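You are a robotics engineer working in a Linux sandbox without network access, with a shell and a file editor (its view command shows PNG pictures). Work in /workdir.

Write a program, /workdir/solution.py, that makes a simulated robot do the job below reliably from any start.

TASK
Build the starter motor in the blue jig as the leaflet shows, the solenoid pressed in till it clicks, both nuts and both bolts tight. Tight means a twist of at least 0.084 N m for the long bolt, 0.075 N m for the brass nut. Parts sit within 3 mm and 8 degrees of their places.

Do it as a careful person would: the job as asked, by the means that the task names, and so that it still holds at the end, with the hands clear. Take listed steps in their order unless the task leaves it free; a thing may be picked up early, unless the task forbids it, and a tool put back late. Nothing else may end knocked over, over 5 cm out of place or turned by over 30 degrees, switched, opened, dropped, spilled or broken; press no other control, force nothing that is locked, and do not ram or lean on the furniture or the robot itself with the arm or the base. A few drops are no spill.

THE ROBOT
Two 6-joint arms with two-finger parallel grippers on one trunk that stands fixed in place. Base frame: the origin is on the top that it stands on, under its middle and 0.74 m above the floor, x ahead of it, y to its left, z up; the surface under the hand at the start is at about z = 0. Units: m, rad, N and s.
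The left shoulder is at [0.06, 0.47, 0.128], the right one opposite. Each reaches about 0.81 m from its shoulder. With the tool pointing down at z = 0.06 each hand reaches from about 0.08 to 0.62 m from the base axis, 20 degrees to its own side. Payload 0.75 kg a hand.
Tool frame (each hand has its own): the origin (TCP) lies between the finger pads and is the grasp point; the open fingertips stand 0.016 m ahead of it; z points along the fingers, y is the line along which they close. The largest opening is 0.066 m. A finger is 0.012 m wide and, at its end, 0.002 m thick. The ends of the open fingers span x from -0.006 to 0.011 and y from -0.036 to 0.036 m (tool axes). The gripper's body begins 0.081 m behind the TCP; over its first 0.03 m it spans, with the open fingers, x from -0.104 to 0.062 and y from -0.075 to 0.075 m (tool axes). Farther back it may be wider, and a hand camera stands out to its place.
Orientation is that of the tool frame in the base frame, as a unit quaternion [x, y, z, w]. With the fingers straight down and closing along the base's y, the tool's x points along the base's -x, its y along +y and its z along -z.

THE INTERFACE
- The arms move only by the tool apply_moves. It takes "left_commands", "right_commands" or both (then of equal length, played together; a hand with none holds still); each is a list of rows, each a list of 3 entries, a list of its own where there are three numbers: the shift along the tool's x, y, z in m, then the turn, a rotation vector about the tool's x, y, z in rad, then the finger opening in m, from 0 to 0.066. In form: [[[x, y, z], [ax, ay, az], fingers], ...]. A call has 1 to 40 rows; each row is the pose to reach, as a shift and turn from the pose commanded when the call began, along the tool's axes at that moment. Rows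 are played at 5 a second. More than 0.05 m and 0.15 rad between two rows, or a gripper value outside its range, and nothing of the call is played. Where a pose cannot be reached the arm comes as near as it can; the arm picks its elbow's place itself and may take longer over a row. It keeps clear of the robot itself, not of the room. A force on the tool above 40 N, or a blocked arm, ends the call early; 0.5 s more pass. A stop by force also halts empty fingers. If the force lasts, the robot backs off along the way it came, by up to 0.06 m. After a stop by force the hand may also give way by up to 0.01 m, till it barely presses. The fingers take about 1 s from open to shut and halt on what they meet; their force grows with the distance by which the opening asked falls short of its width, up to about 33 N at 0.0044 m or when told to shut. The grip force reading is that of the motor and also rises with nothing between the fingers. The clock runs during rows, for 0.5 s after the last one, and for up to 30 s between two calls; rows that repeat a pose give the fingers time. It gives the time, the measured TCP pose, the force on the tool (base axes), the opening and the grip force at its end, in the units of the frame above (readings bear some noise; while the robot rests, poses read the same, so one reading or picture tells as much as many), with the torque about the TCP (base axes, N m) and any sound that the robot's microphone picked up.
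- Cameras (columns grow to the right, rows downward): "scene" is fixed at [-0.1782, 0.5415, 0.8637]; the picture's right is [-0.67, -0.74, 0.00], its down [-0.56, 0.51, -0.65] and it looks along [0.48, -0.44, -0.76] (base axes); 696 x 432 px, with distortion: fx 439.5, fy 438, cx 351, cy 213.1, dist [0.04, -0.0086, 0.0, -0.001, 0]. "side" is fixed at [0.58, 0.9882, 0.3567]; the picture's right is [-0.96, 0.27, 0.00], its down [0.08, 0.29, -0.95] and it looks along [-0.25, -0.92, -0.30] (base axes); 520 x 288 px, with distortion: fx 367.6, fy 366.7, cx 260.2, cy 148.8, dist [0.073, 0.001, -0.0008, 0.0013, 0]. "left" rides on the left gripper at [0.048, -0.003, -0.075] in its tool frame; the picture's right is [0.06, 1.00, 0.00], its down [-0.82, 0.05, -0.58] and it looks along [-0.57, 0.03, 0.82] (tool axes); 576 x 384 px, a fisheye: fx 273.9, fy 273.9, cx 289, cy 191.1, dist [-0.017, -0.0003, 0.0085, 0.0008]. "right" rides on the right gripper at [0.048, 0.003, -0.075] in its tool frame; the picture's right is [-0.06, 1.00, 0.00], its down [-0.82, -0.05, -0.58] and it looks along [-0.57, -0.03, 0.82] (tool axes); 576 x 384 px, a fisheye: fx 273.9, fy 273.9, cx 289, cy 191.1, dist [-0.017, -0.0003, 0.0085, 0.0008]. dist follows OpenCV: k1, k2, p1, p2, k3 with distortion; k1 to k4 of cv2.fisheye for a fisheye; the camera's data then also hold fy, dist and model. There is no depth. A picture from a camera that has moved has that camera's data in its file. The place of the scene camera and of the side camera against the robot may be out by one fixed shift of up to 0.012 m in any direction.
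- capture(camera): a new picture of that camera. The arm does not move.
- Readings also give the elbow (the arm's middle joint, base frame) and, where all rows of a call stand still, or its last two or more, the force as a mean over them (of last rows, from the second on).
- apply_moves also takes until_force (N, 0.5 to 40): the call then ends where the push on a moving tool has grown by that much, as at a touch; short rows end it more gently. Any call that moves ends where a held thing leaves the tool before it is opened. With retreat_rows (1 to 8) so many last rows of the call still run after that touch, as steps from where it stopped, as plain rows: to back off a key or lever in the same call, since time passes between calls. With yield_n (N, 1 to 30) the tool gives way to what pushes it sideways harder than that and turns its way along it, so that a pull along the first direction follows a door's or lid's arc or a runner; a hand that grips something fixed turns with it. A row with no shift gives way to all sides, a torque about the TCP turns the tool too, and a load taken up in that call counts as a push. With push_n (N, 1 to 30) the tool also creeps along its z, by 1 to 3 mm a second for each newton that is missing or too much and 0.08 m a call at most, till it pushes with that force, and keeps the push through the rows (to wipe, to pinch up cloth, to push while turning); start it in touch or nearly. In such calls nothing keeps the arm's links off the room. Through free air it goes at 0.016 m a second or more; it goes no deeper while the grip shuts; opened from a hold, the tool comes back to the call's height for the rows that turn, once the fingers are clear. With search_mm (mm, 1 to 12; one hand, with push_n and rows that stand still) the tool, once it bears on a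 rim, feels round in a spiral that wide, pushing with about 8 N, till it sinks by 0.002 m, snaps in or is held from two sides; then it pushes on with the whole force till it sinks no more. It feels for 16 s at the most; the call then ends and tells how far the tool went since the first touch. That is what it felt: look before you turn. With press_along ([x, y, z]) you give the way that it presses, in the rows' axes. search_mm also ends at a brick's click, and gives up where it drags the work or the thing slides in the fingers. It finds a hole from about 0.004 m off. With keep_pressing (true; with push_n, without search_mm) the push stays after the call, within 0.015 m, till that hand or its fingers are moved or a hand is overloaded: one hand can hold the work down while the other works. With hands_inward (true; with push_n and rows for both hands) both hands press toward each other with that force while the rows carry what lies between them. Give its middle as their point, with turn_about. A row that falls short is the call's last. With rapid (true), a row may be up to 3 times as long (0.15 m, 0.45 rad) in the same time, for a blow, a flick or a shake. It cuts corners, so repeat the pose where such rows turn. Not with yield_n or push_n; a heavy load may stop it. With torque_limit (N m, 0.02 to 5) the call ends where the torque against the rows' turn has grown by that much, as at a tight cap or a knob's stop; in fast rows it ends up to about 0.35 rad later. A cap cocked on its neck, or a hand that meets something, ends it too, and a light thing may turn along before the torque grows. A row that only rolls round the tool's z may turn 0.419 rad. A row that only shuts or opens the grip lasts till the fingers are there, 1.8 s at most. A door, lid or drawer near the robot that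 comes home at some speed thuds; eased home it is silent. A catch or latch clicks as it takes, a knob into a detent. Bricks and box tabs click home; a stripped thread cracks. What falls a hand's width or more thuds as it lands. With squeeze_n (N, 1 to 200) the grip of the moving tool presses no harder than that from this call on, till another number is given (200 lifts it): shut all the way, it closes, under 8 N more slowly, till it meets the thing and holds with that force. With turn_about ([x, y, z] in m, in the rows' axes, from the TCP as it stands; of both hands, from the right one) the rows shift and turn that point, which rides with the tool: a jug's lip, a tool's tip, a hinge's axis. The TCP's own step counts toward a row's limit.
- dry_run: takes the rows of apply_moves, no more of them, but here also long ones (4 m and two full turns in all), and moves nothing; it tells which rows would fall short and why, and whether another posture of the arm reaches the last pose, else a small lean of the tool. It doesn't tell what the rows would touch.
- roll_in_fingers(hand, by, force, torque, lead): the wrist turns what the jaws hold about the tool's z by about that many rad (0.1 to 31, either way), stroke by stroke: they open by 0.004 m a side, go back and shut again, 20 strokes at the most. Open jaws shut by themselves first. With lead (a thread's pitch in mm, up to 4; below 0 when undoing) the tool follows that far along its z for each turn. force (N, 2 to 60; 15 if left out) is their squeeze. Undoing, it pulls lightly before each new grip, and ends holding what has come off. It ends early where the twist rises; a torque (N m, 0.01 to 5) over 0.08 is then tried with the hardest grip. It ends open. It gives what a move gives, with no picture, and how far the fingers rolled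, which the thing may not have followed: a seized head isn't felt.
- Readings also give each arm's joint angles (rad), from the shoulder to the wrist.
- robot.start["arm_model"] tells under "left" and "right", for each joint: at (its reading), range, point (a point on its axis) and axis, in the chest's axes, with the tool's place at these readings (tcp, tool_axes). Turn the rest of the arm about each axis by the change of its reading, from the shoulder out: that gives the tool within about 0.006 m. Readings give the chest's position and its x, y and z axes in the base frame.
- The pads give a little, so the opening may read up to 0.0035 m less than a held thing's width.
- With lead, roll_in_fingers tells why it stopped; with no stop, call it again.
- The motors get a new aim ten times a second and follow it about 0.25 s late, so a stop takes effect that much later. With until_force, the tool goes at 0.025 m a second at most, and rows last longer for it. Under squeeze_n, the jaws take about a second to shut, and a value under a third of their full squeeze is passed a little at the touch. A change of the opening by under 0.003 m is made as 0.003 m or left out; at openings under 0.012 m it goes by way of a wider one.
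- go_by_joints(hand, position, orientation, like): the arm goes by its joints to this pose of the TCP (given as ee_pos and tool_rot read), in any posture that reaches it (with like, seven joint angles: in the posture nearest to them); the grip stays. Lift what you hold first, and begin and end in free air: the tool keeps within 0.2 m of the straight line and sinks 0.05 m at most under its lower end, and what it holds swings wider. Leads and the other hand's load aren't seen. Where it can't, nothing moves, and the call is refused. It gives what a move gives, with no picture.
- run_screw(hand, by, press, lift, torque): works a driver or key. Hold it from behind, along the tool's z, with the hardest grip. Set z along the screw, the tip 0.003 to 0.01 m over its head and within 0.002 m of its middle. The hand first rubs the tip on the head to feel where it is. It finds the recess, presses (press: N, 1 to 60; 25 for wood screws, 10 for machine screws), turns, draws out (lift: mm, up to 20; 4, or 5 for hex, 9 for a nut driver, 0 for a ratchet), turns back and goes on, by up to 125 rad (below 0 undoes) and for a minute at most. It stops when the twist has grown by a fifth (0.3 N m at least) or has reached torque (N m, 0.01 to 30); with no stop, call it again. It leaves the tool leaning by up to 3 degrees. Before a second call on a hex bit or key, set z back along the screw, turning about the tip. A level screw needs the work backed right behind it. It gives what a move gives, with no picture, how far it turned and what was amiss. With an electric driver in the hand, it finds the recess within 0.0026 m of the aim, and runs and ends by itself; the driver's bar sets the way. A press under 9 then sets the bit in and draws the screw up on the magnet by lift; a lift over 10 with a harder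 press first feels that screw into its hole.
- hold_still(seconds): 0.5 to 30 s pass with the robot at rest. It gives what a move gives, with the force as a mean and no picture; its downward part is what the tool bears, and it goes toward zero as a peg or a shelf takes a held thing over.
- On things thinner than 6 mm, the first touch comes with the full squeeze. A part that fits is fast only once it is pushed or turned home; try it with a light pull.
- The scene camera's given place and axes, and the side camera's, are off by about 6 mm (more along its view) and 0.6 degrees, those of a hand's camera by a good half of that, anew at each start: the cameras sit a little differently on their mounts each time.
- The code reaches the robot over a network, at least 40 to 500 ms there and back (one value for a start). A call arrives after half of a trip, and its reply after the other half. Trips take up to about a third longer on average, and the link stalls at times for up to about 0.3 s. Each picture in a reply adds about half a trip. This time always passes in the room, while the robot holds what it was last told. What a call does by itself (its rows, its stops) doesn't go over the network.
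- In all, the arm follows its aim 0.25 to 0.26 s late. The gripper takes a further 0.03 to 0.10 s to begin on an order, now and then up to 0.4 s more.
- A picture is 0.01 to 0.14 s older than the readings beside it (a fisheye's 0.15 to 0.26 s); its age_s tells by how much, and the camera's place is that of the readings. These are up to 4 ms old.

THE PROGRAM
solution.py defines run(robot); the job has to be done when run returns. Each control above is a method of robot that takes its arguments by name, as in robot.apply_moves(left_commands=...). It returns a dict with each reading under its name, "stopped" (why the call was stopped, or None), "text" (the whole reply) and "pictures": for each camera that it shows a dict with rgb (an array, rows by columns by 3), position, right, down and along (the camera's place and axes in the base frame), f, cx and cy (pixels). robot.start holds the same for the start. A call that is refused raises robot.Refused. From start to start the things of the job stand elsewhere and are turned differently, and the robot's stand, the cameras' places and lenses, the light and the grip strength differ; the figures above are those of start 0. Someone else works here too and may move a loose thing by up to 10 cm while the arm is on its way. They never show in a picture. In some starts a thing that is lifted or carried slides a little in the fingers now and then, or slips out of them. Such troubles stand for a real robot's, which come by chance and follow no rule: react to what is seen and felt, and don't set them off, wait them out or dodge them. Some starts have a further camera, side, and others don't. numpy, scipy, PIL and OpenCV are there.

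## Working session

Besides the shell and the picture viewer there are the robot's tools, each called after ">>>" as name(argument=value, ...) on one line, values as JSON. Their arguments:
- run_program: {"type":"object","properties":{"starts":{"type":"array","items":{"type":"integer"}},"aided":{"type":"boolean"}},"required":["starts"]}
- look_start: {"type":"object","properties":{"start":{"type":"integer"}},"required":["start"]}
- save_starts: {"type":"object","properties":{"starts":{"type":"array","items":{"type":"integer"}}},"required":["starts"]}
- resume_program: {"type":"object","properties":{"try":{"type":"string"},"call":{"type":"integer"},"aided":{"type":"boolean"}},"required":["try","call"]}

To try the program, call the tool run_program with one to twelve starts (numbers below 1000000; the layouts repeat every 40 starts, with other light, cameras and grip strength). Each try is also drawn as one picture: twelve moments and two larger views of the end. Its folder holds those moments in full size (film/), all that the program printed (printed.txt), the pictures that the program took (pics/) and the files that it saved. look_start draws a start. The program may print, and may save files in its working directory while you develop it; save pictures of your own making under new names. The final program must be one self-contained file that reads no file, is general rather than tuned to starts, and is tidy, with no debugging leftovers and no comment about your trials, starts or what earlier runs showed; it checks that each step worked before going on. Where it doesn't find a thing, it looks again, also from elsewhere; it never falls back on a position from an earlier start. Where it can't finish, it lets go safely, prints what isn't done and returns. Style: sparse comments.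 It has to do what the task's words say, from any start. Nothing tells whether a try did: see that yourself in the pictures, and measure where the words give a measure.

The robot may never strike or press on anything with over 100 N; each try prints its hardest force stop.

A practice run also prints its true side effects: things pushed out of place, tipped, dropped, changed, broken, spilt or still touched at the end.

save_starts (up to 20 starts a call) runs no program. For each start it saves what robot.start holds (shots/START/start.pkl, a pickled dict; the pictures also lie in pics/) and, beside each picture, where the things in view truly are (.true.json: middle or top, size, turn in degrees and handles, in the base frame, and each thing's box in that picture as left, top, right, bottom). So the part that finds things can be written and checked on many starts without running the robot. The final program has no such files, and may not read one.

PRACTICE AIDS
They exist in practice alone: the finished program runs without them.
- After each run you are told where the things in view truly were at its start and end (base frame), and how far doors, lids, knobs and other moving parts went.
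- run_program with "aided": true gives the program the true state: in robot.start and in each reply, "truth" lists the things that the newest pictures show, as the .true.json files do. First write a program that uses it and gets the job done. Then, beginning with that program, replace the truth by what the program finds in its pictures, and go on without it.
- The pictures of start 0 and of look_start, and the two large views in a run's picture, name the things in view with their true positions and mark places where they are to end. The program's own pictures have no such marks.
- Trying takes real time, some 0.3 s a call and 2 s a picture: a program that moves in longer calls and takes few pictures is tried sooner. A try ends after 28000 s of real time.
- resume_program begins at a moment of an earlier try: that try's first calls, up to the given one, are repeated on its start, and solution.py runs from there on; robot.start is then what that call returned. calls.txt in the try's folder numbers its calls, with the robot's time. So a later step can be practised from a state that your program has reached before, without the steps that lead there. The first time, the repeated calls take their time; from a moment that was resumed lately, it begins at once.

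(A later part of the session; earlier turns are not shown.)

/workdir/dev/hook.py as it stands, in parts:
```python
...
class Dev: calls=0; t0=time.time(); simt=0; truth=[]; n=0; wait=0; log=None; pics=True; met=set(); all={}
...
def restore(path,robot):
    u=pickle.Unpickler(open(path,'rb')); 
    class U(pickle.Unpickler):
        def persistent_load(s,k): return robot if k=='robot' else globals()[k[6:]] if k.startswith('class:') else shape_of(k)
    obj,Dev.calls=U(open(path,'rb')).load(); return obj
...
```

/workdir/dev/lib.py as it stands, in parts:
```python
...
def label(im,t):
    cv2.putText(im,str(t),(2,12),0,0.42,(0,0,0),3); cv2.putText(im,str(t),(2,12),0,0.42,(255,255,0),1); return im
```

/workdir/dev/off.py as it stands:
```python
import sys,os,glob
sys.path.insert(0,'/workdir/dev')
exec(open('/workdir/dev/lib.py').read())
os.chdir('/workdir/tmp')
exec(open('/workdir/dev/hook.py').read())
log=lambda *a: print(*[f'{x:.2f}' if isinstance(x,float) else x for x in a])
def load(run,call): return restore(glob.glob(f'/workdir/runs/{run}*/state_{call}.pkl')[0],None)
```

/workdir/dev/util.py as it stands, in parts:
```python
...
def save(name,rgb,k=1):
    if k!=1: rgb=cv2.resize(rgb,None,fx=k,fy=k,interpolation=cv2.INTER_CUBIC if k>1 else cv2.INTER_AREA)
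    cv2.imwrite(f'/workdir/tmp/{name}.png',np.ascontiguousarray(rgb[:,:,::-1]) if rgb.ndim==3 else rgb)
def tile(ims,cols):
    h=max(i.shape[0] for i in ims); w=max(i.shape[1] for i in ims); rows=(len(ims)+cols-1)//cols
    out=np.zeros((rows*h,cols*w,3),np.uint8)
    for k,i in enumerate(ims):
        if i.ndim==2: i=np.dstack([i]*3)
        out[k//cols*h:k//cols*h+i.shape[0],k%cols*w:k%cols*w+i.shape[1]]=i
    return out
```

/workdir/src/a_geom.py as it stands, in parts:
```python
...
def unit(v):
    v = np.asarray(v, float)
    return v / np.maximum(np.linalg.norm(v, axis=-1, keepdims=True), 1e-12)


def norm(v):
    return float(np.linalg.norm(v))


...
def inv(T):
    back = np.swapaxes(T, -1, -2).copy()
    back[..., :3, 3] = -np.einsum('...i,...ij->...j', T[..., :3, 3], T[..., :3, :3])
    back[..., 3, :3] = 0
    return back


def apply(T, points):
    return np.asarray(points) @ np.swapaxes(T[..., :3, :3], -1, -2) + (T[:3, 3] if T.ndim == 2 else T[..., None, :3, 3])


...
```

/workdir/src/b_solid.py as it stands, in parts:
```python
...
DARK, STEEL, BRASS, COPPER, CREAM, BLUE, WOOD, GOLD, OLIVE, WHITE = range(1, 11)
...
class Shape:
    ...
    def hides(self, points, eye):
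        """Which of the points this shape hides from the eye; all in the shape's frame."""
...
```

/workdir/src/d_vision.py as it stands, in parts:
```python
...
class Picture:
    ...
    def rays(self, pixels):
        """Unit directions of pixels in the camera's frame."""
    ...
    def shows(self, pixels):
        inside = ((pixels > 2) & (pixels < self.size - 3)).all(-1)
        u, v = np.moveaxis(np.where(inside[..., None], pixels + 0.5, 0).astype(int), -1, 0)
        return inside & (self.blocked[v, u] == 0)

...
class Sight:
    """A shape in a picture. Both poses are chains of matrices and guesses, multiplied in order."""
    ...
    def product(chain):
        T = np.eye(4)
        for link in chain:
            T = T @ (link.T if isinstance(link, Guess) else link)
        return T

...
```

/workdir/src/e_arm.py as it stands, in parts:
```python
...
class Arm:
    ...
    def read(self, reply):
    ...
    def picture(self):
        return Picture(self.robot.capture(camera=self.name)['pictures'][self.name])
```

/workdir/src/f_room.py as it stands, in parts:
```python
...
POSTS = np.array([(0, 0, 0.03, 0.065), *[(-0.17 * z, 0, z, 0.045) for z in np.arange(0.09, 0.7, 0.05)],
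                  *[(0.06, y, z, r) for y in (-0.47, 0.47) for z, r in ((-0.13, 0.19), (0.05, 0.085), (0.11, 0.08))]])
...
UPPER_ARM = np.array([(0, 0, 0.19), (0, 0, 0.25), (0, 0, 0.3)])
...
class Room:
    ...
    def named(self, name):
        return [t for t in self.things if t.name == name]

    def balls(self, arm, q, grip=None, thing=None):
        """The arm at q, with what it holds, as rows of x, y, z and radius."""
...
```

>>> run_program(starts=[0,2,19,34,7,11,23,24,30,5,14,37], aided=true)

```text
start 0: the program ran to its end; ended at 146 s after 94 calls; force stops 0; side effects: none; picture: runs/051_start0/film.png
truly, at the start (base frame, m): nose casting middle [0.236, 0.27, 0.035], turned -78.0 degrees; pinion clutch middle [0.402, 0.225, 0.038], turned -6.0 degrees; ring gear middle [0.4, 0.526, 0.013], turned 11.0 degrees; planet carrier middle [0.663, 0.429, 0.038], turned -55.0 degrees; planet gear middle [0.599, 0.306, 0.006], turned 108.0 degrees; planet gear middle [0.135, 0.29, 0.006], turned -6.0 degrees; planet gear middle [0.204, 0.434, 0.006], turned 86.0 degrees; bearing plate middle [0.265, 0.526, 0.005], turned -9.0 degrees; armature middle [0.303, 0.45, 0.06], turned -107.0 degrees; magnet barrel middle [0.532, -0.331, 0.045], turned -131.0 degrees; solenoid plunger middle [0.414, -0.249, 0.022], turned 80.0 degrees; brush plate middle [0.202, 0.062, 0.009], turned -123.0 degrees; brush cover middle [0.376, -0.396, 0.02], turned -168.0 degrees; new solenoid middle [0.307, -0.248, 0.026], turned 43.0 degrees; long bolt middle [0.433, 0.034, 0.071], turned -101.0 degrees; long bolt middle [0.426, -0.009, 0.071], turned -101.0 degrees
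truly, at the end (base frame, m): nose casting middle [0.236, 0.27, 0.035], turned -78.0 degrees; pinion clutch middle [0.402, 0.225, 0.038], turned -6.0 degrees; ring gear middle [0.4, 0.526, 0.013], turned 11.0 degrees; planet carrier middle [0.663, 0.429, 0.038], turned -55.0 degrees; planet gear middle [0.599, 0.306, 0.006], turned 108.0 degrees; planet gear middle [0.135, 0.29, 0.006], turned -6.0 degrees; planet gear middle [0.204, 0.434, 0.006], turned 86.0 degrees; bearing plate middle [0.265, 0.526, 0.005], turned -9.0 degrees; armature middle [0.303, 0.45, 0.06], turned -107.0 degrees; magnet barrel middle [0.532, -0.331, 0.045], turned -131.0 degrees; solenoid plunger middle [0.414, -0.249, 0.022], turned 80.0 degrees; brush plate middle [0.202, 0.062, 0.009], turned -123.0 degrees; brush cover middle [0.376, -0.396, 0.02], turned -168.0 degrees; new solenoid middle [0.307, -0.248, 0.026], turned 43.0 degrees; long bolt middle [0.433, 0.034, 0.071], turned -101.0 degrees; long bolt middle [0.426, -0.009, 0.071], turned -101.0 degrees

start 2: the program ran to its end; ended at 173 s after 92 calls; force stops 0; side effects: none; picture: runs/051_start2/film.png
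truly, at the start (base frame, m): nose casting middle [0.285, 0.271, 0.035], turned -91.0 degrees; pinion clutch middle [0.446, 0.078, 0.038], turned -14.0 degrees; ring gear middle [0.27, 0.513, 0.013], turned 80.0 degrees; planet carrier middle [0.462, 0.151, 0.038], turned 35.0 degrees; planet gear middle [0.124, 0.228, 0.006], turned 164.0 degrees; planet gear middle [0.106, 0.188, 0.006], turned 7.0 degrees; planet gear middle [0.22, 0.136, 0.006], turned 133.0 degrees; bearing plate middle [0.159, 0.0, 0.005], turned 165.0 degrees; armature middle [0.388, 0.303, 0.06], turned 32.0 degrees; magnet barrel middle [0.256, -0.425, 0.045], turned 76.0 degrees; solenoid plunger middle [0.117, -0.254, 0.022], turned 27.0 degrees; brush plate middle [0.187, -0.075, 0.009], turned 13.0 degrees; brush cover middle [0.248, -0.279, 0.02], turned -132.0 degrees; new solenoid middle [0.589, -0.235, 0.026], turned -16.0 degrees; long bolt middle [0.465, -0.04, 0.071], turned -98.0 degrees; long bolt middle [0.46, -0.084, 0.071], turned -98.0 degrees
truly, at the end (base frame, m): nose casting middle [0.285, 0.271, 0.035], turned -91.0 degrees; pinion clutch middle [0.446, 0.078, 0.038], turned -14.0 degrees; ring gear middle [0.27, 0.513, 0.013], turned 80.0 degrees; planet carrier middle [0.462, 0.151, 0.038], turned 35.0 degrees; planet gear middle [0.124, 0.228, 0.006], turned 164.0 degrees; planet gear middle [0.106, 0.188, 0.006], turned 7.0 degrees; planet gear middle [0.22, 0.136, 0.006], turned 133.0 degrees; bearing plate middle [0.159, 0.0, 0.005], turned 165.0 degrees; armature middle [0.388, 0.303, 0.06], turned 32.0 degrees; magnet barrel middle [0.256, -0.425, 0.045], turned 76.0 degrees; solenoid plunger middle [0.117, -0.254, 0.022], turned 27.0 degrees; brush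 plate middle [0.187, -0.075, 0.009], turned 13.0 degrees; brush cover middle [0.248, -0.279, 0.02], turned -132.0 degrees; new solenoid middle [0.589, -0.235, 0.026], turned -16.0 degrees; long bolt middle [0.465, -0.04, 0.071], turned -98.0 degrees; long bolt middle [0.46, -0.084, 0.071], turned -98.0 degrees

start 19: the program ran to its end; ended at 143 s after 92 calls; force stops 0; side effects: none; picture: runs/051_start19/film.png
truly, at the start (base frame, m): nose casting middle [0.358, 0.29, 0.035], turned -90.0 degrees; pinion clutch middle [0.62, 0.464, 0.038], turned -153.0 degrees; ring gear middle [0.255, 0.462, 0.013], turned -172.0 degrees; planet carrier middle [0.398, 0.094, 0.038], turned 65.0 degrees; planet gear middle [0.143, 0.348, 0.006], turned 94.0 degrees; planet gear middle [0.552, 0.449, 0.006], turned -2.0 degrees; planet gear middle [0.373, 0.467, 0.006], turned 17.0 degrees; bearing plate middle [0.484, 0.157, 0.005], turned -119.0 degrees; armature middle [0.562, 0.335, 0.06], turned -164.0 degrees; magnet barrel middle [0.469, -0.394, 0.045], turned 119.0 degrees; solenoid plunger middle [0.161, -0.342, 0.022], turned 57.0 degrees; brush plate middle [0.285, -0.047, 0.011], turned 142.0 degrees; brush cover middle [0.343, -0.265, 0.02], turned -95.0 degrees; new solenoid middle [0.561, -0.248, 0.026], turned 102.0 degrees; long bolt middle [0.454, -0.061, 0.071], turned -87.0 degrees; long bolt middle [0.457, -0.105, 0.071], turned -87.0 degrees
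truly, at the end (base frame, m): nose casting middle [0.358, 0.29, 0.035], turned -90.0 degrees; pinion clutch middle [0.62, 0.464, 0.038], turned -153.0 degrees; ring gear middle [0.255, 0.462, 0.013], turned -172.0 degrees; planet carrier middle [0.398, 0.094, 0.038], turned 65.0 degrees; planet gear middle [0.143, 0.348, 0.006], turned 94.0 degrees; planet gear middle [0.552, 0.449, 0.006], turned -2.0 degrees; planet gear middle [0.373, 0.467, 0.006], turned 17.0 degrees; bearing plate middle [0.484, 0.157, 0.005], turned -119.0 degrees; armature middle [0.562, 0.335, 0.06], turned -164.0 degrees; magnet barrel middle [0.469, -0.394, 0.045], turned 119.0 degrees; solenoid plunger middle [0.161, -0.342, 0.022], turned 57.0 degrees; brush plate middle [0.285, -0.047, 0.011], turned 142.0 degrees; brush cover middle [0.343, -0.265, 0.02], turned -95.0 degrees; new solenoid middle [0.561, -0.248, 0.026], turned 102.0 degrees; long bolt middle [0.454, -0.061, 0.071], turned -87.0 degrees; long bolt middle [0.457, -0.105, 0.071], turned -87.0 degrees

start 34: the program ran to its end; ended at 147 s after 90 calls; force stops 0; side effects: none; picture: runs/051_start34/film.png
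truly, at the start (base frame, m): nose casting middle [0.351, 0.234, 0.035], turned -78.0 degrees; pinion clutch middle [0.558, 0.229, 0.038], turned -143.0 degrees; ring gear middle [0.107, 0.014, 0.013], turned 23.0 degrees; planet carrier middle [0.355, 0.459, 0.038], turned -105.0 degrees; planet gear middle [0.19, 0.231, 0.006], turned -72.0 degrees; planet gear middle [0.482, 0.014, 0.006], turned -90.0 degrees; planet gear middle [0.133, 0.224, 0.006], turned -175.0 degrees; bearing plate middle [0.438, -0.049, 0.005], turned -23.0 degrees; armature middle [0.263, 0.336, 0.023], turned -27.0 degrees; magnet barrel middle [0.48, -0.376, 0.045], turned -68.0 degrees; solenoid plunger middle [0.614, -0.307, 0.022], turned -56.0 degrees; brush plate middle [0.386, -0.516, 0.009], turned -65.0 degrees; brush cover middle [0.097, -0.11, 0.02], turned 102.0 degrees; new solenoid middle [0.172, -0.289, 0.026], turned 32.0 degrees; long bolt middle [0.48, -0.229, 0.071], turned -111.0 degrees; long bolt middle [0.465, -0.27, 0.071], turned -111.0 degrees
truly, at the end (base frame, m): nose casting middle [0.351, 0.234, 0.035], turned -78.0 degrees; pinion clutch middle [0.558, 0.229, 0.038], turned -143.0 degrees; ring gear middle [0.107, 0.014, 0.013], turned 23.0 degrees; planet carrier middle [0.355, 0.459, 0.038], turned -105.0 degrees; planet gear middle [0.19, 0.231, 0.006], turned -72.0 degrees; planet gear middle [0.482, 0.014, 0.006], turned -90.0 degrees; planet gear middle [0.133, 0.224, 0.006], turned -175.0 degrees; bearing plate middle [0.438, -0.049, 0.005], turned -23.0 degrees; armature middle [0.263, 0.336, 0.023], turned -27.0 degrees; magnet barrel middle [0.48, -0.376, 0.045], turned -68.0 degrees; solenoid plunger middle [0.614, -0.307, 0.022],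 turned -56.0 degrees; brush plate middle [0.386, -0.516, 0.009], turned -65.0 degrees; brush cover middle [0.097, -0.11, 0.02], turned 102.0 degrees; new solenoid middle [0.172, -0.289, 0.026], turned 32.0 degrees; long bolt middle [0.48, -0.229, 0.071], turned -111.0 degrees; long bolt middle [0.465, -0.27, 0.071], turned -111.0 degrees

start 7: the program ran to its end; ended at 136 s after 89 calls; force stops 0; side effects: none; picture: runs/051_start7/film.png
truly, at the start (base frame, m): nose casting middle [0.192, 0.167, 0.035], turned -164.0 degrees; pinion clutch middle [0.384, 0.343, 0.038], turned -175.0 degrees; ring gear middle [0.102, 0.287, 0.013], turned -89.0 degrees; planet carrier middle [0.604, 0.22, 0.038], turned 145.0 degrees; planet gear middle [0.301, 0.246, 0.006], turned 41.0 degrees; planet gear middle [0.408, 0.135, 0.006], turned 26.0 degrees; planet gear middle [0.447, 0.075, 0.006], turned -112.0 degrees; bearing plate middle [0.159, -0.004, 0.005], turned 178.0 degrees; armature middle [0.37, 0.175, 0.022], turned -4.0 degrees; magnet barrel middle [0.488, -0.427, 0.045], turned -116.0 degrees; solenoid plunger middle [0.218, -0.454, 0.022], turned 121.0 degrees; brush plate middle [0.455, -0.041, 0.009], turned 111.0 degrees; brush cover middle [0.125, -0.27, 0.02], turned 176.0 degrees; new solenoid middle [0.281, -0.243, 0.026], turned 87.0 degrees; long bolt middle [0.489, -0.157, 0.071], turned -99.0 degrees; long bolt middle [0.483, -0.2, 0.071], turned -99.0 degrees
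truly, at the end (base frame, m): nose casting middle [0.192, 0.167, 0.035], turned -164.0 degrees; pinion clutch middle [0.384, 0.343, 0.038], turned -175.0 degrees; ring gear middle [0.102, 0.287, 0.013], turned -89.0 degrees; planet carrier middle [0.604, 0.22, 0.038], turned 145.0 degrees; planet gear middle [0.301, 0.246, 0.006], turned 41.0 degrees; planet gear middle [0.408, 0.135, 0.006], turned 26.0 degrees; planet gear middle [0.447, 0.075, 0.006], turned -112.0 degrees; bearing plate middle [0.159, -0.004, 0.005], turned 178.0 degrees; armature middle [0.37, 0.175, 0.022], turned -4.0 degrees; magnet barrel middle [0.488, -0.427, 0.045], turned -116.0 degrees; solenoid plunger middle [0.218, -0.454, 0.022], turned 121.0 degrees; brush plate middle [0.455, -0.041, 0.009], turned 111.0 degrees; brush cover middle [0.125, -0.27, 0.02], turned 176.0 degrees; new solenoid middle [0.281, -0.243, 0.026], turned 87.0 degrees; long bolt middle [0.489, -0.157, 0.071], turned -99.0 degrees; long bolt middle [0.483, -0.2, 0.071], turned -99.0 degrees

start 11: the program ran to its end; ended at 157 s after 89 calls; force stops 0; side effects: none; picture: runs/051_start11/film.png
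truly, at the start (base frame, m): nose casting middle [0.315, 0.097, 0.035], turned -81.0 degrees; pinion clutch middle [0.071, 0.139, 0.02], turned -138.0 degrees; ring gear middle [0.007, 0.256, 0.013], turned -164.0 degrees; planet carrier middle [0.552, 0.288, 0.038], turned -32.0 degrees; planet gear middle [0.188, -0.005, 0.006], turned 48.0 degrees; planet gear middle [0.488, 0.219, 0.006], turned -71.0 degrees; planet gear middle [0.131, -0.158, 0.006], turned -156.0 degrees; bearing plate middle [0.109, 0.057, 0.005], turned 90.0 degrees; armature middle [0.263, 0.357, 0.06], turned -173.0 degrees; magnet barrel middle [0.388, -0.629, 0.045], turned -75.0 degrees; solenoid plunger middle [0.573, -0.432, 0.022], turned -140.0 degrees; brush plate middle [0.1, -0.14, 0.009], turned -120.0 degrees; brush cover middle [0.257, -0.386, 0.02], turned 123.0 degrees; new solenoid middle [0.416, -0.05, 0.026], turned -18.0 degrees; long bolt middle [0.426, -0.153, 0.071], turned -121.0 degrees; long bolt middle [0.404, -0.192, 0.071], turned -121.0 degrees
truly, at the end (base frame, m): nose casting middle [0.315, 0.097, 0.035], turned -81.0 degrees; pinion clutch middle [0.071, 0.139, 0.02], turned -138.0 degrees; ring gear middle [0.007, 0.256, 0.013], turned -164.0 degrees; planet carrier middle [0.552, 0.288, 0.038], turned -32.0 degrees; planet gear middle [0.188, -0.005, 0.006], turned 48.0 degrees; planet gear middle [0.488, 0.219, 0.006], turned -71.0 degrees; planet gear middle [0.131, -0.158, 0.006], turned -156.0 degrees; bearing plate middle [0.109, 0.057, 0.005], turned 90.0 degrees; armature middle [0.263, 0.357, 0.06], turned -173.0 degrees; magnet barrel middle [0.388, -0.629, 0.045], turned -75.0 degrees; solenoid plunger middle [0.573, -0.432, 0.022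], turned -140.0 degrees; brush plate middle [0.1, -0.14, 0.009], turned -120.0 degrees; brush cover middle [0.257, -0.386, 0.02], turned 123.0 degrees; new solenoid middle [0.416, -0.05, 0.026], turned -18.0 degrees; long bolt middle [0.426, -0.153, 0.071], turned -121.0 degrees; long bolt middle [0.404, -0.192, 0.071], turned -121.0 degrees

start 23: the program ran to its end; ended at 182 s after 90 calls; force stops 0; side effects: none; picture: runs/051_start23/film.png
truly, at the start (base frame, m): nose casting middle [0.356, 0.33, 0.035], turned -76.0 degrees; pinion clutch middle [0.204, 0.294, 0.038], turned 121.0 degrees; ring gear middle [0.234, 0.508, 0.013], turned 88.0 degrees; planet carrier middle [0.231, 0.422, 0.015], turned -10.0 degrees; planet gear middle [0.09, 0.119, 0.006], turned -78.0 degrees; planet gear middle [0.543, 0.484, 0.006], turned -164.0 degrees; planet gear middle [0.422, 0.536, 0.006], turned -70.0 degrees; bearing plate middle [0.194, 0.117, 0.005], turned -24.0 degrees; armature middle [0.493, 0.176, 0.06], turned -55.0 degrees; magnet barrel middle [0.476, -0.261, 0.045], turned -19.0 degrees; solenoid plunger middle [0.377, -0.389, 0.022], turned 91.0 degrees; brush plate middle [0.161, -0.297, 0.009], turned -125.0 degrees; brush cover middle [0.364, -0.278, 0.02], turned -163.0 degrees; new solenoid middle [0.176, -0.039, 0.026], turned -170.0 degrees; long bolt middle [0.485, -0.053, 0.071], turned -84.0 degrees; long bolt middle [0.491, -0.097, 0.071], turned -84.0 degrees
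truly, at the end (base frame, m): nose casting middle [0.356, 0.33, 0.035], turned -76.0 degrees; pinion clutch middle [0.204, 0.294, 0.038], turned 121.0 degrees; ring gear middle [0.234, 0.508, 0.013], turned 88.0 degrees; planet carrier middle [0.231, 0.422, 0.015], turned -10.0 degrees; planet gear middle [0.09, 0.119, 0.006], turned -78.0 degrees; planet gear middle [0.543, 0.484, 0.006], turned -164.0 degrees; planet gear middle [0.422, 0.536, 0.006], turned -70.0 degrees; bearing plate middle [0.194, 0.117, 0.005], turned -24.0 degrees; armature middle [0.493, 0.176, 0.06], turned -55.0 degrees; magnet barrel middle [0.476, -0.261, 0.045], turned -19.0 degrees; solenoid plunger middle [0.377, -0.389, 0.022], turned 91.0 degrees; brush plate middle [0.161, -0.297, 0.009], turned -125.0 degrees; brush cover middle [0.364, -0.278, 0.02], turned -163.0 degrees; new solenoid middle [0.176, -0.039, 0.026], turned -170.0 degrees; long bolt middle [0.485, -0.053, 0.071], turned -84.0 degrees; long bolt middle [0.491, -0.097, 0.071], turned -84.0 degrees

start 24: the program ran to its end; ended at 140 s after 91 calls; force stops 0; side effects: none; picture: runs/051_start24/film.png
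truly, at the start (base frame, m): nose casting middle [0.36, 0.095, 0.035], turned -86.0 degrees; pinion clutch middle [0.463, -0.066, 0.019], turned 179.0 degrees; ring gear middle [0.209, 0.008, 0.013], turned 168.0 degrees; planet carrier middle [0.461, -0.17, 0.015], turned 16.0 degrees; planet gear middle [0.192, 0.231, 0.006], turned 144.0 degrees; planet gear middle [0.256, 0.408, 0.006], turned -6.0 degrees; planet gear middle [0.467, 0.342, 0.006], turned -93.0 degrees; bearing plate middle [0.255, 0.088, 0.005], turned -94.0 degrees; armature middle [0.212, 0.316, 0.06], turned 157.0 degrees; magnet barrel middle [0.224, -0.43, 0.045], turned 156.0 degrees; solenoid plunger middle [0.585, -0.428, 0.022], turned 86.0 degrees; brush plate middle [0.244, -0.224, 0.009], turned -12.0 degrees; brush cover middle [0.361, -0.407, 0.02], turned 98.0 degrees; new solenoid middle [0.236, -0.129, 0.026], turned 89.0 degrees; long bolt middle [0.478, -0.264, 0.071], turned -94.0 degrees; long bolt middle [0.476, -0.308, 0.071], turned -94.0 degrees
truly, at the end (base frame, m): nose casting middle [0.36, 0.095, 0.035], turned -86.0 degrees; pinion clutch middle [0.463, -0.066, 0.019], turned 179.0 degrees; ring gear middle [0.209, 0.008, 0.013], turned 168.0 degrees; planet carrier middle [0.461, -0.17, 0.015], turned 16.0 degrees; planet gear middle [0.192, 0.231, 0.006], turned 144.0 degrees; planet gear middle [0.256, 0.408, 0.006], turned -6.0 degrees; planet gear middle [0.467, 0.342, 0.006], turned -93.0 degrees; bearing plate middle [0.255, 0.088, 0.005], turned -94.0 degrees; armature middle [0.212, 0.316, 0.06], turned 157.0 degrees; magnet barrel middle [0.224, -0.43, 0.045], turned 156.0 degrees; solenoid plunger middle [0.585, -0.428, 0.022], turned 86.0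 degrees; brush plate middle [0.244, -0.224, 0.009], turned -12.0 degrees; brush cover middle [0.361, -0.407, 0.02], turned 98.0 degrees; new solenoid middle [0.236, -0.129, 0.026], turned 89.0 degrees; long bolt middle [0.478, -0.264, 0.071], turned -94.0 degrees; long bolt middle [0.476, -0.308, 0.071], turned -94.0 degrees

start 30: the program ran to its end; ended at 155 s after 90 calls; force stops 0; side effects: none; picture: runs/051_start30/film.png
truly, at the start (base frame, m): nose casting middle [0.318, 0.24, 0.035], turned -85.0 degrees; pinion clutch middle [0.56, 0.187, 0.038], turned 107.0 degrees; ring gear middle [0.177, 0.341, 0.013], turned -44.0 degrees; planet carrier middle [0.487, -0.042, 0.038], turned -93.0 degrees; planet gear middle [0.229, 0.177, 0.006], turned 54.0 degrees; planet gear middle [0.136, 0.002, 0.006], turned -36.0 degrees; planet gear middle [0.319, 0.372, 0.006], turned 154.0 degrees; bearing plate middle [0.224, -0.066, 0.005], turned 49.0 degrees; armature middle [0.349, 0.432, 0.06], turned -155.0 degrees; magnet barrel middle [0.322, -0.553, 0.045], turned -87.0 degrees; solenoid plunger middle [0.238, -0.139, 0.022], turned 85.0 degrees; brush plate middle [0.311, -0.253, 0.019], turned 130.0 degrees; brush cover middle [0.318, -0.395, 0.02], turned -73.0 degrees; new solenoid middle [0.425, -0.392, 0.026], turned -84.0 degrees; long bolt middle [0.447, -0.159, 0.071], turned -87.0 degrees; long bolt middle [0.45, -0.202, 0.071], turned -87.0 degrees
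truly, at the end (base frame, m): nose casting middle [0.318, 0.24, 0.035], turned -85.0 degrees; pinion clutch middle [0.56, 0.187, 0.038], turned 107.0 degrees; ring gear middle [0.177, 0.341, 0.013], turned -44.0 degrees; planet carrier middle [0.487, -0.042, 0.038], turned -93.0 degrees; planet gear middle [0.229, 0.177, 0.006], turned 54.0 degrees; planet gear middle [0.136, 0.002, 0.006], turned -36.0 degrees; planet gear middle [0.319, 0.372, 0.006], turned 154.0 degrees; bearing plate middle [0.224, -0.066, 0.005], turned 49.0 degrees; armature middle [0.349, 0.432, 0.06], turned -155.0 degrees; magnet barrel middle [0.322, -0.553, 0.045], turned -87.0 degrees; solenoid plunger middle [0.238, -0.139, 0.022], turned 85.0 degrees; brush plate middle [0.311, -0.253, 0.019], turned 130.0 degrees; brush cover middle [0.318, -0.395, 0.02], turned -73.0 degrees; new solenoid middle [0.425, -0.392, 0.026], turned -84.0 degrees; long bolt middle [0.447, -0.159, 0.071], turned -87.0 degrees; long bolt middle [0.45, -0.202, 0.071], turned -87.0 degrees

start 5: the program ran to its end; ended at 157 s after 89 calls; force stops 0; side effects: none; picture: runs/051_start5/film.png
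truly, at the start (base frame, m): nose casting middle [0.343, 0.132, 0.035], turned -91.0 degrees; pinion clutch middle [0.678, 0.217, 0.038], turned 51.0 degrees; ring gear middle [0.448, 0.007, 0.013], turned 104.0 degrees; planet carrier middle [0.486, 0.257, 0.042], turned -89.0 degrees; planet gear middle [0.422, 0.352, 0.006], turned -68.0 degrees; planet gear middle [0.162, 0.321, 0.006], turned 145.0 degrees; planet gear middle [0.201, 0.349, 0.006], turned -94.0 degrees; bearing plate middle [0.299, 0.279, 0.005], turned 139.0 degrees; armature middle [0.192, 0.227, 0.06], turned -112.0 degrees; magnet barrel middle [0.607, -0.472, 0.045], turned -36.0 degrees; solenoid plunger middle [0.313, -0.154, 0.022], turned 19.0 degrees; brush plate middle [0.189, -0.24, 0.009], turned -162.0 degrees; brush cover middle [0.371, -0.44, 0.02], turned -77.0 degrees; new solenoid middle [0.426, -0.104, 0.026], turned -69.0 degrees; long bolt middle [0.473, -0.239, 0.071], turned -99.0 degrees; long bolt middle [0.467, -0.283, 0.071], turned -99.0 degrees
truly, at the end (base frame, m): nose casting middle [0.343, 0.132, 0.035], turned -91.0 degrees; pinion clutch middle [0.678, 0.217, 0.038], turned 51.0 degrees; ring gear middle [0.448, 0.007, 0.013], turned 104.0 degrees; planet carrier middle [0.486, 0.257, 0.042], turned -89.0 degrees; planet gear middle [0.422, 0.352, 0.006], turned -68.0 degrees; planet gear middle [0.162, 0.321, 0.006], turned 145.0 degrees; planet gear middle [0.201, 0.349, 0.006], turned -94.0 degrees; bearing plate middle [0.299, 0.279, 0.005], turned 139.0 degrees; armature middle [0.192, 0.227, 0.06], turned -112.0 degrees; magnet barrel middle [0.607, -0.472, 0.045], turned -36.0 degrees; solenoid plunger middle [0.313, -0.154, 0.022], turned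 19.0 degrees; brush plate middle [0.189, -0.24, 0.009], turned -162.0 degrees; brush cover middle [0.371, -0.44, 0.02], turned -77.0 degrees; new solenoid middle [0.426, -0.104, 0.026], turned -69.0 degrees; long bolt middle [0.473, -0.239, 0.071], turned -99.0 degrees; long bolt middle [0.467, -0.283, 0.071], turned -99.0 degrees

start 14: the program ran to its end; ended at 158 s after 91 calls; force stops 0; side effects: none; picture: runs/051_start14/film.png
truly, at the start (base frame, m): nose casting middle [0.326, 0.191, 0.035], turned -81.0 degrees; pinion clutch middle [0.473, 0.038, 0.038], turned 57.0 degrees; ring gear middle [0.19, 0.091, 0.013], turned 86.0 degrees; planet carrier middle [0.41, -0.03, 0.038], turned 9.0 degrees; planet gear middle [0.395, 0.361, 0.006], turned -44.0 degrees; planet gear middle [0.38, 0.074, 0.006], turned 11.0 degrees; planet gear middle [0.24, -0.006, 0.006], turned 73.0 degrees; bearing plate middle [0.076, 0.268, 0.005], turned -108.0 degrees; armature middle [0.256, 0.419, 0.06], turned -121.0 degrees; magnet barrel middle [0.356, -0.497, 0.045], turned -178.0 degrees; solenoid plunger middle [0.422, -0.512, 0.022], turned 3.0 degrees; brush plate middle [0.561, -0.405, 0.009], turned 76.0 degrees; brush cover middle [0.186, -0.335, 0.02], turned -115.0 degrees; new solenoid middle [0.358, -0.388, 0.049], turned -80.0 degrees; long bolt middle [0.475, -0.14, 0.071], turned -112.0 degrees; long bolt middle [0.46, -0.181, 0.071], turned -112.0 degrees
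truly, at the end (base frame, m): nose casting middle [0.326, 0.191, 0.035], turned -81.0 degrees; pinion clutch middle [0.473, 0.038, 0.038], turned 57.0 degrees; ring gear middle [0.19, 0.091, 0.013], turned 86.0 degrees; planet carrier middle [0.41, -0.03, 0.038], turned 9.0 degrees; planet gear middle [0.395, 0.361, 0.006], turned -44.0 degrees; planet gear middle [0.38, 0.074, 0.006], turned 11.0 degrees; planet gear middle [0.24, -0.006, 0.006], turned 73.0 degrees; bearing plate middle [0.076, 0.268, 0.005], turned -108.0 degrees; armature middle [0.256, 0.419, 0.06], turned -121.0 degrees; magnet barrel middle [0.356, -0.497, 0.045], turned -178.0 degrees; solenoid plunger middle [0.422, -0.512, 0.022], turned 3.0 degrees; brush plate middle [0.561, -0.405, 0.009], turned 76.0 degrees; brush cover middle [0.186, -0.335, 0.02], turned -115.0 degrees; new solenoid middle [0.358, -0.388, 0.049], turned -80.0 degrees; long bolt middle [0.475, -0.14, 0.071], turned -112.0 degrees; long bolt middle [0.46, -0.181, 0.071], turned -112.0 degrees

start 37: the program ran to its end; ended at 158 s after 91 calls; force stops 0; side effects: none; picture: runs/051_start37/film.png
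truly, at the start (base frame, m): nose casting middle [0.282, 0.109, 0.035], turned 83.0 degrees; pinion clutch middle [0.428, -0.017, 0.019], turned -174.0 degrees; ring gear middle [0.324, 0.25, 0.013], turned -20.0 degrees; planet carrier middle [0.163, 0.145, 0.038], turned 167.0 degrees; planet gear middle [0.289, 0.363, 0.006], turned -82.0 degrees; planet gear middle [0.553, 0.155, 0.006], turned 5.0 degrees; planet gear middle [0.096, 0.157, 0.006], turned -32.0 degrees; bearing plate middle [0.127, -0.022, 0.005], turned -132.0 degrees; armature middle [0.218, 0.34, 0.06], turned -176.0 degrees; magnet barrel middle [0.527, -0.414, 0.045], turned 173.0 degrees; solenoid plunger middle [0.332, -0.538, 0.022], turned -137.0 degrees; brush plate middle [0.171, -0.256, 0.009], turned 122.0 degrees; brush cover middle [0.265, -0.393, 0.02], turned -3.0 degrees; new solenoid middle [0.418, -0.416, 0.026], turned -27.0 degrees; long bolt middle [0.407, -0.241, 0.071], turned -94.0 degrees; long bolt middle [0.406, -0.285, 0.071], turned -93.0 degrees
truly, at the end (base frame, m): nose casting middle [0.282, 0.109, 0.035], turned 83.0 degrees; pinion clutch middle [0.428, -0.017, 0.019], turned -174.0 degrees; ring gear middle [0.324, 0.25, 0.013], turned -20.0 degrees; planet carrier middle [0.163, 0.145, 0.038], turned 167.0 degrees; planet gear middle [0.289, 0.363, 0.006], turned -82.0 degrees; planet gear middle [0.553, 0.155, 0.006], turned 5.0 degrees; planet gear middle [0.096, 0.157, 0.006], turned -32.0 degrees; bearing plate middle [0.127, -0.022, 0.005], turned -132.0 degrees; armature middle [0.218, 0.34, 0.06], turned -176.0 degrees; magnet barrel middle [0.527, -0.414, 0.045], turned 173.0 degrees; solenoid plunger middle [0.332, -0.538, 0.022], turned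 -137.0 degrees; brush plate middle [0.171, -0.256, 0.009], turned 122.0 degrees; brush cover middle [0.265, -0.393, 0.02], turned -3.0 degrees; new solenoid middle [0.418, -0.416, 0.026], turned -27.0 degrees; long bolt middle [0.407, -0.241, 0.071], turned -94.0 degrees; long bolt middle [0.406, -0.285, 0.071], turned -93.0 degrees
```

```bash
cd /workdir/dev; cat > s0.py <<'E'
exec(open('/workdir/dev/off.py').read())
Dev.pics=False
STARTS=[0,2,19,34,7,11,23,24,30,5,14,37]
def data(s): return restore(glob.glob(f'/workdir/runs/051_start{s}/state_*.pkl')[0],None)
E
cat > t3.py <<'E'
exec(open('/workdir/dev/s0.py').read())
ims=[]
for s in STARTS:
    room,views,tr=data(s); print(s,len(views),[l for l in open(f'/workdir/runs/051_start{s}/log.txt') if 'leaflet' in l or 'reply' in l][:3])
    ims.append(label(views[8+[4,8,11,16][len(ims)%4]].picture.rgb[::1,::1].copy(),s))
save('a',tile(ims,3),0.85)
E
python3 t3.py | cut -c1-250
```

```text
0 34 ['[18 17s] leaflet [210.7 -46.4 -10.1   0.2   0.    3. ] 0.66\n']
2 34 ['[16 17s] leaflet [221.3  -8.8   2.2   0.1   0.   -0.9] 0.85\n']
19 34 ['[16 13s] leaflet [220.1 -29.   -1.3   0.2  -0.   -1.3] 0.77\n']
34 34 ['[16 15s] leaflet [216.1 -34.7   1.   -0.1   0.   -0.2] 0.83\n']
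7 34 ['[16 14s] leaflet [225.1 -25.3  -3.3  -0.3  -0.1  -1.1] 0.69\n']
11 34 ['[16 19s] leaflet [217.6 -20.1  -3.   -0.1   0.   -0.3] 0.84\n']
23 34 ['[16 21s] leaflet [225.1  -0.7   0.9   0.1   0.   -0.2] 0.83\n']
24 34 ['[16 14s] leaflet [229.6  -6.   -4.8  -0.1   0.   -1.9] 0.74\n']
30 34 ['[16 18s] leaflet [218.3 -98.5   4.3   0.1   0.   -2.5] 0.72\n']
5 34 ['[16 17s] leaflet [218.7 -19.5  -7.   -0.    0.1   0.5] 0.92\n']
14 34 ['[16 17s] leaflet [215.  -29.1  -3.6   0.1  -0.    1.8] 0.81\n']
37 34 ['[16 16s] leaflet [224.9 -32.9  -7.   -0.    0.1   0.4] 0.83\n']
```

View /workdir/tmp/a.png

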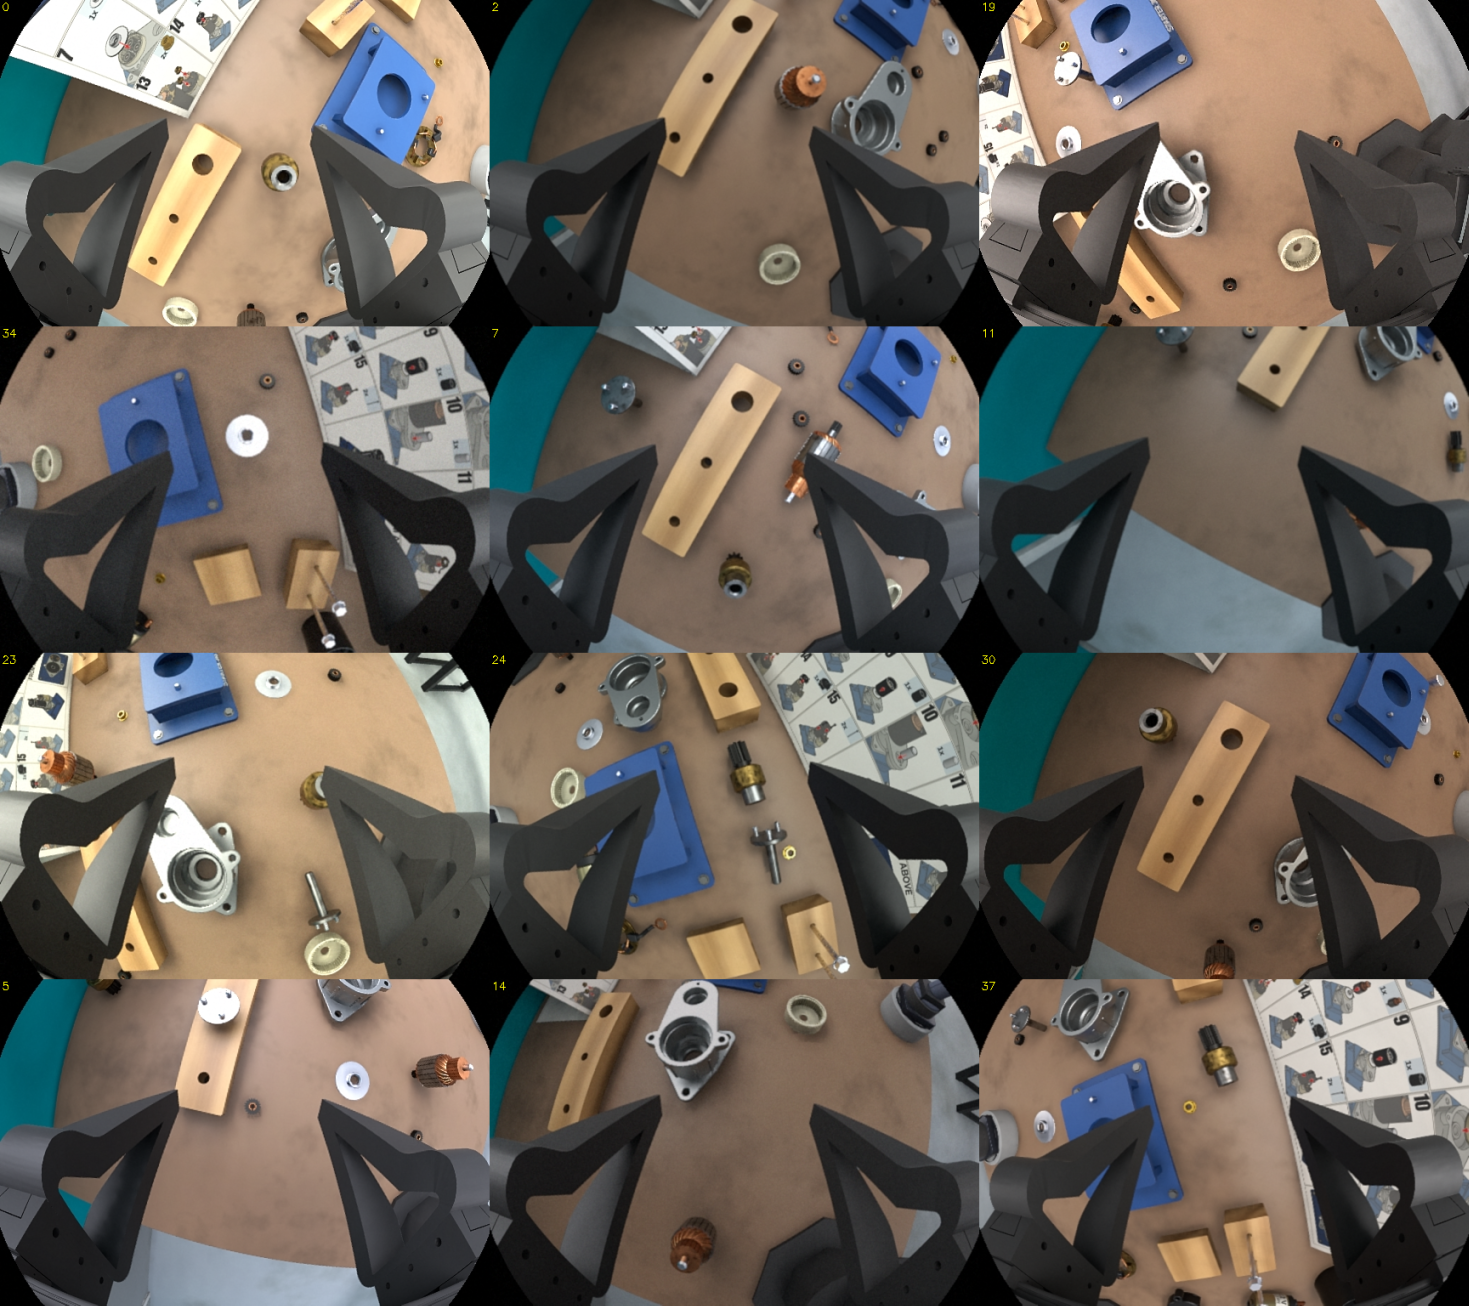

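```bash
cd /workdir; cat > src/k_find.py <<'E'


# ---------------------------------------------------------------- telling parts from the bench

TONES = np.array([[0.3, 0.5, 0.2], [1, 0, -1], [-0.5, 1, -0.5]], 'f4')
# Log brightness, red over blue and greenness against the bench's: their means and spreads.
COLOURS = {
    DARK: (-1.0, -0.45, 0.0, 0.6, 0.2, 0.06),
    STEEL: (0.1, -0.5, 0.0, 0.6, 0.2, 0.05),
    BRASS: (0.2, 0.5, 0.2, 0.5, 0.3, 0.1),
    COPPER: (0.0, 0.4, -0.1, 0.5, 0.3, 0.08),
    CREAM: (0.4, -0.2, 0.1, 0.3, 0.15, 0.05),
    BLUE: (-0.3, -1.5, 0.0, 0.4, 0.3, 0.1),
    WOOD: (0.3, 0.2, 0.07, 0.3, 0.15, 0.04),
    GOLD: (0.1, 0.1, 0.15, 0.6, 0.25, 0.08),
    OLIVE: (-0.3, 0.3, 0.15, 0.5, 0.3, 0.08),
    WHITE: (0.6, -0.55, 0.0, 0.4, 0.15, 0.04)}


def bell(x, spread):
    return np.exp(-0.5 * ((x / np.float32(spread)) ** 2).sum(-1)) / np.float32(np.prod(spread))


class Patchwork:
    """A view at half size: its colours, where its rays meet the bench, and the bench's own colour there."""

    def __init__(self, room, view):
        picture, self.view = view.picture, view
        self.tones = cv2.transform(np.log(cv2.resize(picture.rgb, None, fx=0.5, fy=0.5, interpolation=cv2.INTER_AREA) + np.float32(6)), TONES)
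        pixels = np.moveaxis(np.mgrid[0.5:picture.size[1]:2, 0.5:picture.size[0]:2][::-1], 0, -1)
        camera, other = Sight.product(view.camera), room.other(view.arm)
        self.eye, self.rays = camera[:3, 3], (picture.rays(pixels) @ camera[:3, :3].T).astype('f4')
        reach = self.eye[2] / np.maximum(-self.rays[..., 2], 0.2)
        self.ground = self.eye + reach[..., None] * self.rays
        self.open = picture.shows(pixels) & (self.rays[..., 2] < -0.2)
        for *centre, radius in np.r_[POSTS, room.balls(other, other.q), room.balls(view.arm, view.q)[:len(UPPER_ARM) + 3]]:
            along = self.rays @ (centre - self.eye)
            depth = np.sqrt(np.maximum(along ** 2 - norm(centre - self.eye) ** 2 + radius ** 2, 0))
            self.open &= (depth == 0) | (along < 0) | (along - depth > reach)
        self.open &= ~self.under(room.named('leaflet')[0])
        inner = self.open & (np.abs(self.ground - room.named('jig')[0].middle) < (0.35, 0.55, 1)).all(-1)
        self.usual = np.median(self.tones[inner if inner.any() else self.open], 0)
        self.bench = np.broadcast_to(self.usual, self.tones.shape)
        for spread in ((0.5, 0.12, 0.04), (0.25, 0.08, 0.03), (0.15, 0.06, 0.02), (0.12, 0.05, 0.02)):
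            weight = (self.open * bell(self.tones - self.bench, spread) * np.prod(spread))[..., None] + 1e-4 * 0
            sums = np.concatenate([weight * (self.tones - self.usual), weight], -1).astype('f4')
            sums = cv2.resize(cv2.GaussianBlur(cv2.resize(sums, None, fx=0.25, fy=0.25, interpolation=cv2.INTER_AREA), (0, 0), 3.5), None, fx=4, fy=4)
            self.bench = self.usual + sums[..., :3] / (sums[..., 3:] + 0.003)

    def under(self, thing):
        """The pixels that a known thing covers, with a rim."""
        ray, covered = thing.middle - self.eye, np.zeros(self.open.shape, np.uint8)
        k = self.open & (self.rays @ unit(ray) > np.sqrt(max(0, 1 - (thing.shape.radius / norm(ray)) ** 2)))
        back = inv(thing.T)
        covered[k] = thing.shape.hides(apply(back, self.ground[k]), apply(back, self.eye))
        return cv2.dilate(covered, np.ones((5, 5))) > 0
E
cat > dev/t3.py <<'E'
exec(open('/workdir/dev/s0.py').read())
ims=[]
for s in STARTS:
    room,views,tr=data(s); t=time.time()
    p=Patchwork(room,views[8+[4,8,11,16][len(ims)%4]])
    d=(p.tones-p.bench)*[100,200,600]+128
    im=np.clip(d,0,255).astype(np.uint8)*p.open[...,None]
    us=np.array([Patchwork(room,v).usual for v in views[8:]]); np.set_printoptions(precision=2)
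    print(s,np.median(us[:13],0),us[:13].std(0),np.median(us[13:],0),us[13:].std(0),round(time.time()-t,1))
    ims.append(label(im,s))
save('a',tile(ims,3),1.5)
E
cd dev; python3 t3.py
```

```text
0 [5.12 0.36 0.01] [0.08 0.01 0.  ] [4.98 0.31 0.03] [0.11 0.01 0.  ] 1.2
2 [4.73 0.35 0.  ] [0.08 0.01 0.  ] [ 4.79  0.45 -0.01] [0.07 0.01 0.  ] 1.2
19 [ 4.97  0.45 -0.01] [0.11 0.01 0.  ] [ 4.9   0.37 -0.  ] [0.08 0.01 0.  ] 1.2
34 [4.77 0.34 0.01] [0.11 0.01 0.  ] [ 4.77  0.34 -0.01] [0.08 0.01 0.  ] 1.2
7 [ 4.8   0.26 -0.01] [0.08 0.01 0.  ] [ 4.91  0.35 -0.01] [0.09 0.01 0.  ] 1.2
11 [4.71 0.27 0.  ] [0.1  0.02 0.  ] [4.81 0.34 0.02] [0.08 0.01 0.  ] 1.2
23 [5.05 0.42 0.04] [0.11 0.01 0.  ] [4.96 0.41 0.  ] [0.07 0.01 0.  ] 1.2
24 [ 4.8   0.45 -0.  ] [0.1  0.01 0.  ] [4.76 0.36 0.02] [0.07 0.01 0.  ] 1.2
30 [ 4.66  0.46 -0.01] [0.1  0.01 0.  ] [ 4.95  0.38 -0.01] [0.04 0.01 0.  ] 1.2
5 [ 5.02  0.3  -0.03] [0.08 0.01 0.  ] [ 5.    0.31 -0.02] [0.09 0.01 0.  ] 1.2
14 [ 4.65  0.35 -0.01] [0.09 0.01 0.  ] [ 4.82  0.33 -0.  ] [0.09 0.01 0.  ] 1.2
37 [ 4.76  0.32 -0.  ] [0.07 0.01 0.  ] [ 4.85  0.39 -0.01] [0.08 0.01 0.  ] 1.3
```

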